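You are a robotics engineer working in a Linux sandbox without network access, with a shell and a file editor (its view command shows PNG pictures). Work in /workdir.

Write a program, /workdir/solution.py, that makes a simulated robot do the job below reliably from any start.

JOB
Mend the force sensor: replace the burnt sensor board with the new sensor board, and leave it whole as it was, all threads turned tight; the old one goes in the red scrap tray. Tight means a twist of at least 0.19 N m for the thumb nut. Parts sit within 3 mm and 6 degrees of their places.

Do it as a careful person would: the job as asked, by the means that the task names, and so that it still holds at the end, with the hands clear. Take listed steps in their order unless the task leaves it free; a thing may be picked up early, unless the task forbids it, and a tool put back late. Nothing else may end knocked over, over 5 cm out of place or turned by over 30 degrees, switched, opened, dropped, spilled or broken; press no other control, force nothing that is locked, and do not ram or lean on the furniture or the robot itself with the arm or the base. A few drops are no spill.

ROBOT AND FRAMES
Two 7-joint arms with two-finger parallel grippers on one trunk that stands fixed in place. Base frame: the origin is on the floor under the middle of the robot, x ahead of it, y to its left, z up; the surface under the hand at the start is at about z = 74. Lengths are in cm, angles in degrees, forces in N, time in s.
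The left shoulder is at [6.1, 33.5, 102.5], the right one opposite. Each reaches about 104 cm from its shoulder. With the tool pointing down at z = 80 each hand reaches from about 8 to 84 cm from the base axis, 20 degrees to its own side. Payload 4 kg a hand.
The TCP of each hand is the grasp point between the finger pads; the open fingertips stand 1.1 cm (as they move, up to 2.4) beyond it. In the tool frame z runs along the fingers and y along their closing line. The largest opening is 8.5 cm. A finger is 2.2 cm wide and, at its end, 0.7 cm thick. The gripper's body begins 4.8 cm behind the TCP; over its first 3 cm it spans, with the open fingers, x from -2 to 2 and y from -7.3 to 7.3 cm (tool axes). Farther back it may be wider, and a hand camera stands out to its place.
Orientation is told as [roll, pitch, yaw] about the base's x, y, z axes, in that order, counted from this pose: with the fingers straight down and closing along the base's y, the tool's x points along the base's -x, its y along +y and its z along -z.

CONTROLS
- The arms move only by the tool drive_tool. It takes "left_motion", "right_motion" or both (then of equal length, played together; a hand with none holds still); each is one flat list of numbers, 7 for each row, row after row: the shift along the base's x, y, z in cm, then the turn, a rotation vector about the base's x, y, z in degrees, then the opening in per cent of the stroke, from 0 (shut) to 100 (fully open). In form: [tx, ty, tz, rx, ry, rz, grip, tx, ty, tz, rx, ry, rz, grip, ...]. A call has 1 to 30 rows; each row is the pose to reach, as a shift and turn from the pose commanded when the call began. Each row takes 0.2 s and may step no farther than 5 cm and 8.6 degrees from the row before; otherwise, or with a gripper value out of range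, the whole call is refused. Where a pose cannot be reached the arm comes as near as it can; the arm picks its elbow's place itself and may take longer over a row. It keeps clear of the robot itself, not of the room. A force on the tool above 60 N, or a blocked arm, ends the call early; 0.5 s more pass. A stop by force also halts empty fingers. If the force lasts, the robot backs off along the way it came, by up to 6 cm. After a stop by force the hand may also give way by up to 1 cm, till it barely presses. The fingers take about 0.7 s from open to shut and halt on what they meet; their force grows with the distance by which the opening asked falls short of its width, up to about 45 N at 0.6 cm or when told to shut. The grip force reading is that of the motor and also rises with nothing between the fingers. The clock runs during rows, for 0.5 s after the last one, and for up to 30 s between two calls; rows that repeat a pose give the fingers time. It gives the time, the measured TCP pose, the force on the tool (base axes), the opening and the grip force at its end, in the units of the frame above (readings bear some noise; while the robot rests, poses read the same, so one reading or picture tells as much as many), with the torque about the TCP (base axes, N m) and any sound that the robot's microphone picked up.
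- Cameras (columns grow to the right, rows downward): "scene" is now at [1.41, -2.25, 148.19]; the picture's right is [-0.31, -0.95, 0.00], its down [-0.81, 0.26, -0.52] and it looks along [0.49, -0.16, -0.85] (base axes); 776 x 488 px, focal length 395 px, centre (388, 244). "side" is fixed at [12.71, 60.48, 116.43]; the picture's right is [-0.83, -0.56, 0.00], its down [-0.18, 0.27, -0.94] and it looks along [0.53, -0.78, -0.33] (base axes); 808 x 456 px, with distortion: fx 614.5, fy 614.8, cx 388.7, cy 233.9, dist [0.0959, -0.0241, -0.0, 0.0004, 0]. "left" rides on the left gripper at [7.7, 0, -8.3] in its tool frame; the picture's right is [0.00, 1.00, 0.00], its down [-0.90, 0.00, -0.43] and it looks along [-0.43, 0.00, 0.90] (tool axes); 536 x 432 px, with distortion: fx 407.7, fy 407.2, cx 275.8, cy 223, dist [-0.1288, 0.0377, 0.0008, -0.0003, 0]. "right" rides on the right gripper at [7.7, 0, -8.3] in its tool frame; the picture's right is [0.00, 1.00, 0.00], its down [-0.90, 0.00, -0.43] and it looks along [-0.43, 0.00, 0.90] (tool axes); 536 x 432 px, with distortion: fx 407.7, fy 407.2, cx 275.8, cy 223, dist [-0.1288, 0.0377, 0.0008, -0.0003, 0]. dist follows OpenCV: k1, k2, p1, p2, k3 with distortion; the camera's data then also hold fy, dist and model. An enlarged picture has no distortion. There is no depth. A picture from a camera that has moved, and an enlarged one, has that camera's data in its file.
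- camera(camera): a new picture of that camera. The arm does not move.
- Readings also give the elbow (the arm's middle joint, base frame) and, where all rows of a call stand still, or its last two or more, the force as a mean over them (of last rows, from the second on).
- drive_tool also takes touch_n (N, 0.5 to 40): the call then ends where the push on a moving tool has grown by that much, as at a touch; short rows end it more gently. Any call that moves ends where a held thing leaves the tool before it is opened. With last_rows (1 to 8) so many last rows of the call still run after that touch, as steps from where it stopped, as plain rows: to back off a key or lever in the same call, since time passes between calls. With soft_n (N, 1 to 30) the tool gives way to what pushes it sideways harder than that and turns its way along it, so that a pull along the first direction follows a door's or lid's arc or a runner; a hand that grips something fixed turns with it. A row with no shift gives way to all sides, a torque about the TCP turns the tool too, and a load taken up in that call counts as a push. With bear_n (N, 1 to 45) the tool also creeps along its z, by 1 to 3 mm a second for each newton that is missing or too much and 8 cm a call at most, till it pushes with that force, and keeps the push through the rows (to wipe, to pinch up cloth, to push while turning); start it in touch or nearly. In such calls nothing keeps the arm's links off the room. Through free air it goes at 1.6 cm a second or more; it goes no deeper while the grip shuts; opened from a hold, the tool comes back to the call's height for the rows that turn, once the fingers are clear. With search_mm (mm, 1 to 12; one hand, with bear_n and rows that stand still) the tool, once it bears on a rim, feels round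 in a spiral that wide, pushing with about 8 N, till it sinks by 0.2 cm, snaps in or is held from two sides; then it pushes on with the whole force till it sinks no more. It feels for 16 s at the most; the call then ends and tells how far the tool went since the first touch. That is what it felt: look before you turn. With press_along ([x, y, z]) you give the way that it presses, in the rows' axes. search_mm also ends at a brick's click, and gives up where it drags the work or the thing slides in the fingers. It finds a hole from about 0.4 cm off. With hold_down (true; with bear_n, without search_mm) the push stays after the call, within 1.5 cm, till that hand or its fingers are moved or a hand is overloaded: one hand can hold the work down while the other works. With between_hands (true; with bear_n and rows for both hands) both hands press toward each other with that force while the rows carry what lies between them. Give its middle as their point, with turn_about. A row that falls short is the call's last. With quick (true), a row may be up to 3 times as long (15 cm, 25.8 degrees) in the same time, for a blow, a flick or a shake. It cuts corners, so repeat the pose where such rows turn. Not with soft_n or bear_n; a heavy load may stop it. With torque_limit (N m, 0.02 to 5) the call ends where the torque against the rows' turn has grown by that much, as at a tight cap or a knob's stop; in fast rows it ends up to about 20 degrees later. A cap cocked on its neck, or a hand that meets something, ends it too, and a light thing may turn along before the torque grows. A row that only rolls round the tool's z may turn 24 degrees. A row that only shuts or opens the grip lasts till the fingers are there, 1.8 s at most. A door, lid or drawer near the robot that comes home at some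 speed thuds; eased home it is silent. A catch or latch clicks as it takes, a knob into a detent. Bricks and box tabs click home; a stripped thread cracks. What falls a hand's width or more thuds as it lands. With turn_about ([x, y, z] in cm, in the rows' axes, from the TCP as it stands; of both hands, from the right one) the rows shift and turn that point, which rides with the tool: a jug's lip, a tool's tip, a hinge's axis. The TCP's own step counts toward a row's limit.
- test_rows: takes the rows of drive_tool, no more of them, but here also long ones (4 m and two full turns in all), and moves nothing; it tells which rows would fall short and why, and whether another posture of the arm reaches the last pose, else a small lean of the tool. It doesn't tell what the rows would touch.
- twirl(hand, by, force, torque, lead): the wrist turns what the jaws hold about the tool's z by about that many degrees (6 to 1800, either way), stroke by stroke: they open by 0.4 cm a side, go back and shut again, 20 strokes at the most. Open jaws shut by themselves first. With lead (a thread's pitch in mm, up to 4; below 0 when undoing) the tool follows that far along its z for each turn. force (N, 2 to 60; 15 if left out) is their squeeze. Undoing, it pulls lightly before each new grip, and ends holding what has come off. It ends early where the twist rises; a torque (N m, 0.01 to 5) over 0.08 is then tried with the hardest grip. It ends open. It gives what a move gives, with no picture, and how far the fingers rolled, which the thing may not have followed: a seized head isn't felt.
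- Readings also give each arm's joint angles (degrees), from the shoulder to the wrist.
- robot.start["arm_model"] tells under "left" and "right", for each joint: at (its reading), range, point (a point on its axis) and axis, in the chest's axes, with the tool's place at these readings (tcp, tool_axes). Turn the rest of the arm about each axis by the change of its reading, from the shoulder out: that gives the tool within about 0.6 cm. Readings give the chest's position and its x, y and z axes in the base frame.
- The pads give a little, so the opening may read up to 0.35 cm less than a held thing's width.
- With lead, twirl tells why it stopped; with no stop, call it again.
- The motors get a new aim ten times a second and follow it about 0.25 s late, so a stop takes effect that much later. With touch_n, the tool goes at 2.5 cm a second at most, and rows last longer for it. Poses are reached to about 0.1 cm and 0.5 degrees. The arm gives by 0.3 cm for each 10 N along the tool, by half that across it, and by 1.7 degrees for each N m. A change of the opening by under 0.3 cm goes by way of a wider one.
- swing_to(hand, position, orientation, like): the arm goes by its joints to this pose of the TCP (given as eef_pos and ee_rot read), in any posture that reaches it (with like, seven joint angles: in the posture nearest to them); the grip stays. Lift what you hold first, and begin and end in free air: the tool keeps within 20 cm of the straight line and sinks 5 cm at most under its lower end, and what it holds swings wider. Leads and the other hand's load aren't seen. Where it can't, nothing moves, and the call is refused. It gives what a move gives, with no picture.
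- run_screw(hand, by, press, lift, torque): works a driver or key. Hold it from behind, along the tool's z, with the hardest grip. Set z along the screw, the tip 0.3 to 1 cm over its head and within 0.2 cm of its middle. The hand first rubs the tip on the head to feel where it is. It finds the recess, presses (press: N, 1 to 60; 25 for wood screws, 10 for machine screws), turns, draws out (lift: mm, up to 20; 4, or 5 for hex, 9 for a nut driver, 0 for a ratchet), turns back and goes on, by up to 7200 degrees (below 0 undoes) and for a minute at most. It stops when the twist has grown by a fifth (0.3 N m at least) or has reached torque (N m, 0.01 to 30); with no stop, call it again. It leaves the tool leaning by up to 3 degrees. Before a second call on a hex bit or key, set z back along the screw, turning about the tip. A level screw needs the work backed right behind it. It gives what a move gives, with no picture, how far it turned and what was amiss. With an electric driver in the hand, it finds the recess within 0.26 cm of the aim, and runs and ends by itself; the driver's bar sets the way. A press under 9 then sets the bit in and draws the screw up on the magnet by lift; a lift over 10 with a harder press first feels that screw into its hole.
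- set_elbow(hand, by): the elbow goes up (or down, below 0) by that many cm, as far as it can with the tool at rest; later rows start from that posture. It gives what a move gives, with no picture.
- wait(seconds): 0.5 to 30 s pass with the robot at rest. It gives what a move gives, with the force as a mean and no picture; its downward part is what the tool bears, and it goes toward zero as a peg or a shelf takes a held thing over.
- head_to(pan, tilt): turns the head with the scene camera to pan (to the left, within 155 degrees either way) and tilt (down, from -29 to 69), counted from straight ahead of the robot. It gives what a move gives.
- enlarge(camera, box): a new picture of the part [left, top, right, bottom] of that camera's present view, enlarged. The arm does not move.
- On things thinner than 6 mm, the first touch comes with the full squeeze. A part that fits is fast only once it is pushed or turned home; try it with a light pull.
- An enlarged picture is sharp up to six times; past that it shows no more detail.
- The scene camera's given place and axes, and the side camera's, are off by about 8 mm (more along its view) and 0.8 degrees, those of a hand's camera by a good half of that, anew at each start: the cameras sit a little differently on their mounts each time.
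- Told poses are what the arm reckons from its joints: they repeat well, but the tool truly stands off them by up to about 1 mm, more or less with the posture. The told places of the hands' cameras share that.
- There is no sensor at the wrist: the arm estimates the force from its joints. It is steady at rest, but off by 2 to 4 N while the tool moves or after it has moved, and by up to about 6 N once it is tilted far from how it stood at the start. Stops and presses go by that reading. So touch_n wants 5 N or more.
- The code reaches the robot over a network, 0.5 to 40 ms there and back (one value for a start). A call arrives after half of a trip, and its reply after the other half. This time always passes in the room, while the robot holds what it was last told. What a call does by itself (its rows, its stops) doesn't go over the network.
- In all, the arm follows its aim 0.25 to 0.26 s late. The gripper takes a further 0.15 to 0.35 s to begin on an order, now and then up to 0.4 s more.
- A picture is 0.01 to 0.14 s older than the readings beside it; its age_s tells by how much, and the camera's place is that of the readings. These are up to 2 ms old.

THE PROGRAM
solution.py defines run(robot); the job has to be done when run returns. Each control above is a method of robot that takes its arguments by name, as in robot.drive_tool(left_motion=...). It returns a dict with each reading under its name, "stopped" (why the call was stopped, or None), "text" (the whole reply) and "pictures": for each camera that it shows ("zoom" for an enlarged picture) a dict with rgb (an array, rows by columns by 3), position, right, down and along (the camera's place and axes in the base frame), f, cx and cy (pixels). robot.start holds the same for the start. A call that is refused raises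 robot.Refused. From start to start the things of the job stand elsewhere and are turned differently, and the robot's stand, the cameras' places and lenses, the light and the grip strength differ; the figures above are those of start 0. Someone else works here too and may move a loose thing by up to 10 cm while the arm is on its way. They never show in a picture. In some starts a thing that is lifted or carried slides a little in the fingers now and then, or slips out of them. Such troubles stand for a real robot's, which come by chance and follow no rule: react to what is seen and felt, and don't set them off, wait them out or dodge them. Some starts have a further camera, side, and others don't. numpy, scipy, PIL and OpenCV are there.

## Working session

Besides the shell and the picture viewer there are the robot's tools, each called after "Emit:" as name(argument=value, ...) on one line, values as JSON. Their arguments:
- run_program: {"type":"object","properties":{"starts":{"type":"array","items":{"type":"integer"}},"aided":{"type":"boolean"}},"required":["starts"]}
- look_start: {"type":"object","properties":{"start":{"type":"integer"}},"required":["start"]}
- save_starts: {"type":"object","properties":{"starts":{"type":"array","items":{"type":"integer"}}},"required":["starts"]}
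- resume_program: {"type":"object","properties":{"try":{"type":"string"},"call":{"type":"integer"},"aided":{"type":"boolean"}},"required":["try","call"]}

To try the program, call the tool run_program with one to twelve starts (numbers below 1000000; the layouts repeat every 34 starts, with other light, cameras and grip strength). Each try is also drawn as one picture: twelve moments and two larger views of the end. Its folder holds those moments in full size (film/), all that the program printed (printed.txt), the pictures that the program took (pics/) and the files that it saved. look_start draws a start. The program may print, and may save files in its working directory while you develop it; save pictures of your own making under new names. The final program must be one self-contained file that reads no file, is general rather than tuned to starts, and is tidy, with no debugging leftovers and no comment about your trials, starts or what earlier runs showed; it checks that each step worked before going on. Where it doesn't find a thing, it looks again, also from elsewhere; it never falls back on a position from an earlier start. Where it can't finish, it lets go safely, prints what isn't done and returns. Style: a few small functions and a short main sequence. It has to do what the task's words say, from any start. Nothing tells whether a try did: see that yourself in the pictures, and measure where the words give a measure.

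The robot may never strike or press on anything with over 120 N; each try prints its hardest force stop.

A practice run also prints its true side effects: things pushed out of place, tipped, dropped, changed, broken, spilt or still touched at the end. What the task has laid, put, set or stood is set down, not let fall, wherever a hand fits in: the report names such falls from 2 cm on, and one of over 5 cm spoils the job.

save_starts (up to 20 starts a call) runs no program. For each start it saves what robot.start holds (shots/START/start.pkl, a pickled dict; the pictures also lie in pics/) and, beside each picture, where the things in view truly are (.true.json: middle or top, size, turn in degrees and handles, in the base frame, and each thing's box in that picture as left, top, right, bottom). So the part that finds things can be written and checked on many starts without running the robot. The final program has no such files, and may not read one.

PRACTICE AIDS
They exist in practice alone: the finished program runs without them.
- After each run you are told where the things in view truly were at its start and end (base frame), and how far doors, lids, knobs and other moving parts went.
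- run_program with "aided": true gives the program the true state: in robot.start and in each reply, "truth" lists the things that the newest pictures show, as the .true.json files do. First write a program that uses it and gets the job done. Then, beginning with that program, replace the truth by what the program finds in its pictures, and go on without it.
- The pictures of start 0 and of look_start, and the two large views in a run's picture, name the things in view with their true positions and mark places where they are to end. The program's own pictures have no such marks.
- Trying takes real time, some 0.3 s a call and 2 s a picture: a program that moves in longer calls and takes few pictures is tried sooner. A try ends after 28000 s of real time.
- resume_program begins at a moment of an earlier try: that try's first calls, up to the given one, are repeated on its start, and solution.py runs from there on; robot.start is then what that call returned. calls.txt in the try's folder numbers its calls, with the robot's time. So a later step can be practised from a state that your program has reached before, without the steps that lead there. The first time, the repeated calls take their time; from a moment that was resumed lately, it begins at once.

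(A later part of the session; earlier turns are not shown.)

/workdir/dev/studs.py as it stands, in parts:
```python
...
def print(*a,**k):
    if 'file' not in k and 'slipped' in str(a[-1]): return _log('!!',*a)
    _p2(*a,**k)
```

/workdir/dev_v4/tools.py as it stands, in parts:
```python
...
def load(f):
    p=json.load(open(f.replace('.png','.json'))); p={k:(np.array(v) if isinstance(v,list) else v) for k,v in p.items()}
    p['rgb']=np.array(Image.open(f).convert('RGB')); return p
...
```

```bash
cd /workdir && for r in runs/026_* runs/025_start3*; do echo -n "${r#runs/} "; grep "track_sensor.*True" $r/log.txt | sed -E 's/.*True \[ *([-0-9.]+) +([-0-9.]+) +[-0-9.]+ +([-0-9.]+).*/\1 \2 \3/' | awk 'NR==1{x=$1;y=$2} {a[NR]=sprintf("(%.2f %.2f)",$1-x,$2-y)} END{print "nut1 off",a[2],"nut2 off",a[3],"plates on",a[NR-2],"nut1 on",a[NR-1],"nut2 on",a[NR]}'; done; cat start0/pics/000_scene.json | head -c 600; python3 - <<'E'
import json,glob
t=json.load(open(glob.glob('/workdir/shots/0/pics/*scene*.true.json')[0]))
print({k:(v if k!='things' else None) for k,v in t.items()})
for x in t['things']: print(x)
E
```

```text
026_start27 nut1 off (0.00 -0.01) nut2 off (-0.02 0.00) plates on (-0.05 -0.02) nut1 on (-0.05 0.05) nut2 on (-0.08 0.00)
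026_start35 nut1 off (0.05 -0.07) nut2 off (0.11 -0.08) plates on (0.09 -0.12) nut1 on (0.06 -0.07) nut2 on (0.10 -0.07)
026_start36 nut1 off (-0.05 0.00) nut2 off (-0.03 -0.03) plates on (-0.09 -0.06) nut1 on (-0.12 -0.03) nut2 on (-0.13 0.00)
026_start37 nut1 off (-0.07 -0.06) nut2 off (-0.02 -0.05) plates on (-0.01 -0.05) nut1 on (0.10 -0.19) nut2 on (0.09 -0.08)
026_start38 nut1 off (0.06 0.10) nut2 off (0.11 0.05) plates on (0.14 0.01) nut1 on (0.13 0.04) nut2 on (0.13 -0.03)
026_start39 nut1 off (-0.01 0.01) nut2 off (0.00 0.01) plates on (-0.05 -0.01) nut1 on (-0.06 -0.01) nut2 on (-0.03 -0.03)
026_start40 nut1 off (-0.03 -0.02) nut2 off (-0.05 -0.04) plates on (-0.04 -0.06) nut1 on (-0.07 -0.01) nut2 on (-0.08 -0.03)
026_start41 nut1 off (0.04 0.04) nut2 off (-0.03 0.05) plates on (0.00 -0.05) nut1 on (-0.07 0.02) nut2 on (-0.11 0.02)
026_start42 nut1 off (0.01 0.03) nut2 off (-0.04 0.11) plates on (0.02 0.03) nut1 on (0.04 0.06) nut2 on (0.07 0.03)
026_start43 nut1 off (-0.03 -0.04) nut2 off (-0.06 0.02) plates on (-0.04 0.01) nut1 on (-0.07 0.04) nut2 on (-0.03 0.05)
026_start44 nut1 off (0.03 0.02) nut2 off (0.06 0.01) plates on (0.00 0.00) nut1 on (0.01 0.03) nut2 on (0.01 0.06)
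026_start45 nut1 off (-0.01 -0.01) nut2 off (-0.01 0.05) plates on (0.00 -0.04) nut1 on (-0.03 0.02) nut2 on (0.04 -0.02)
025_start30 nut1 off (-0.01 0.00) nut2 off (0.01 -0.02) plates on (0.01 -0.02) nut1 on (0.03 -0.02) nut2 on (0.09 0.05)
025_start31 nut1 off (-0.31 -0.09) nut2 off (-0.17 -0.01) plates on (-0.20 -0.06) nut1 on (-0.25 -0.04) nut2 on (-0.36 0.02)
025_start32 nut1 off (0.01 0.06) nut2 off (0.03 0.08) plates on (0.01 0.03) nut1 on (0.02 0.10) nut2 on (0.02 0.07)
025_start33 nut1 off (-0.01 -0.01) nut2 off (0.02 0.01) plates on (0.06 0.01) nut1 on (0.02 0.00) nut2 on (0.10 -0.03)
025_start34 nut1 off (0.06 0.05) nut2 off (-0.07 0.01) plates on (-0.01 -0.01) nut1 on (-0.07 0.00) nut2 on (-0.09 0.05)
{"position": [1.41, -2.25, 148.19], "right": [-0.3053, -0.9523, 0.0], "down": [-0.8137, 0.2609, -0.5195], "along": [0.4947, -0.1586, -0.8544], "f": 394.8, "cx": 388.0, "cy": 244.0, "age_s": 0.025}{'time_s': 0.0, 'things': None}
{'name': 'new sensor board', 'centre': [56.5, -20.3, 74.5], 'size': [11.0, 5.8, 1.0], 'yaw': 108.0, 'tilt': 0, 'foot_top_z': [74.0, 75.0], 'box': [368, 180, 410, 212]}
{'name': 'spacer frame', 'centre': [64.5, -15.0, 78.5], 'size': [10.4, 5.2, 1.0], 'yaw': -90.0, 'tilt': 0, 'foot_top_z': [78.0, 79.0], 'box': [337, 165, 379, 178]}
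{'name': 'measuring cross', 'centre': [64.5, -15.0, 79.6], 'size': [11.0, 5.8, 1.2], 'yaw': -90.0, 'tilt': 0, 'foot_top_z': [79.0, 80.2], 'box': [334, 155, 380, 176]}
{'name': 'dust seal', 'centre': [64.5, -15.0, 80.6], 'size': [10.4, 5.2, 0.9], 'yaw': -90.0, 'tilt': 0, 'foot_top_z': [80.2, 81.1], 'box': [335, 159, 378, 171]}
{'name': 'tool plate', 'centre': [64.5, -15.0, 82.0], 'size': [10.8, 5.6, 1.8], 'yaw': -90.0, 'tilt': 0, 'foot_top_z': [81.1, 82.9], 'box': [333, 143, 379, 169]}
{'name': 'thumb nut', 'centre': [64.5, -11.2, 83.0], 'size': [2.6, 2.6, 1.8], 'yaw': -90.0, 'tilt': 0, 'foot_top_z': [82.1, 83.9], 'box': [333, 149, 346, 161]}
{'name': 'thumb nut', 'centre': [64.5, -18.8, 83.0], 'size': [2.6, 2.6, 1.8], 'yaw': -90.0, 'tilt': 0, 'foot_top_z': [82.1, 83.9], 'box': [366, 141, 378, 153]}
{'name': 'burnt sensor board', 'centre': [64.5, -15.0, 77.5], 'size': [11.0, 5.8, 1.0], 'yaw': -90.0, 'tilt': 0, 'foot_top_z': [77.0, 78.0], 'box': [335, 163, 380, 181]}
{'name': 'red scrap tray', 'top': [76.0, 15.0, 74.4], 'size': [15.8, 10.3], 'yaw': -90.0}
{'name': 'sensor housing', 'centre': [64.5, -15.0, 78.5], 'size': [14.0, 8.4, 9.0], 'yaw': -90.0, 'tilt': 0, 'foot_top_z': [74.0, 83.0], 'box': [327, 156, 391, 196]}
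{'name': 'tennis ball', 'centre': [69.4, -50.8, 77.7], 'size': [6.6, 6.6, 6.6], 'yaw': -82.0, 'tilt': 0, 'foot_top_z': [74.4, 81.0], 'box': [473, 107, 499, 134]}
```

View /workdir/runs/032_start72/film.png

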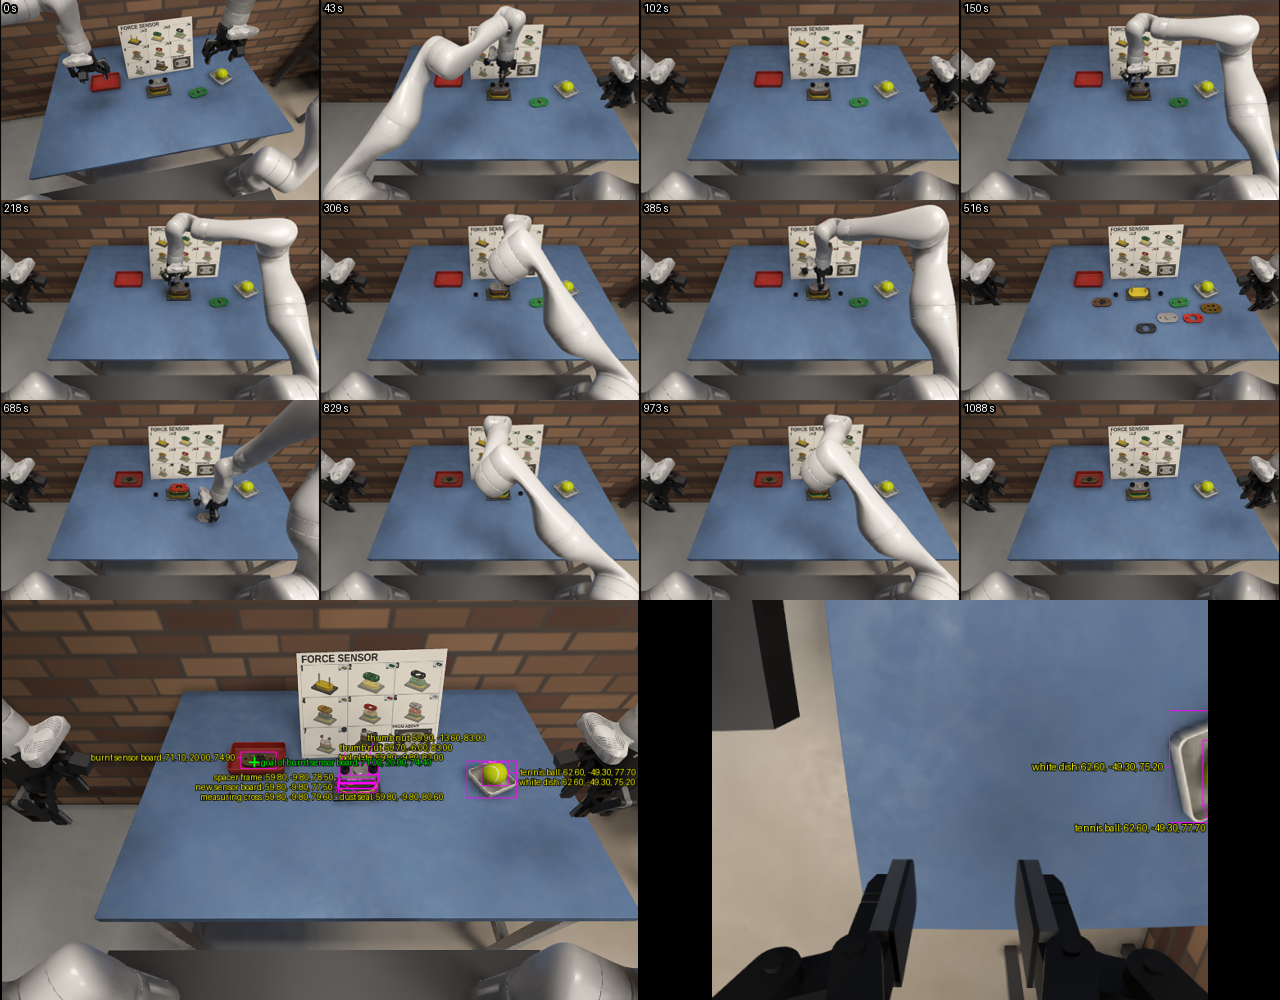

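```bash
cd /workdir && md5sum solution.py runs/032_start81/solution.py runs/031_start58/solution.py && grep -n -i "open(\|truth\|DEV\|pickle" solution.py; cat runs/03[12]_*/printed.txt | sort | uniq -c; grep -l slipped runs/03[12]_*/printed.txt | wc -l
```

```text
aedddd9be7851718b94096ea07b450d3  solution.py
aedddd9be7851718b94096ea07b450d3  runs/032_start81/solution.py
aedddd9be7851718b94096ea07b450d3  runs/031_start58/solution.py
      3 Setback: the burnt sensor board slipped out of the fingers
      2 Setback: the dust seal slipped out of the fingers
      2 Setback: the measuring cross slipped out of the fingers
      1 Setback: the new sensor board slipped out of the fingers
      1 Setback: the spacer frame slipped out of the fingers
      4 Setback: the tool plate slipped out of the fingers
     24 The force sensor is mended.
9
```

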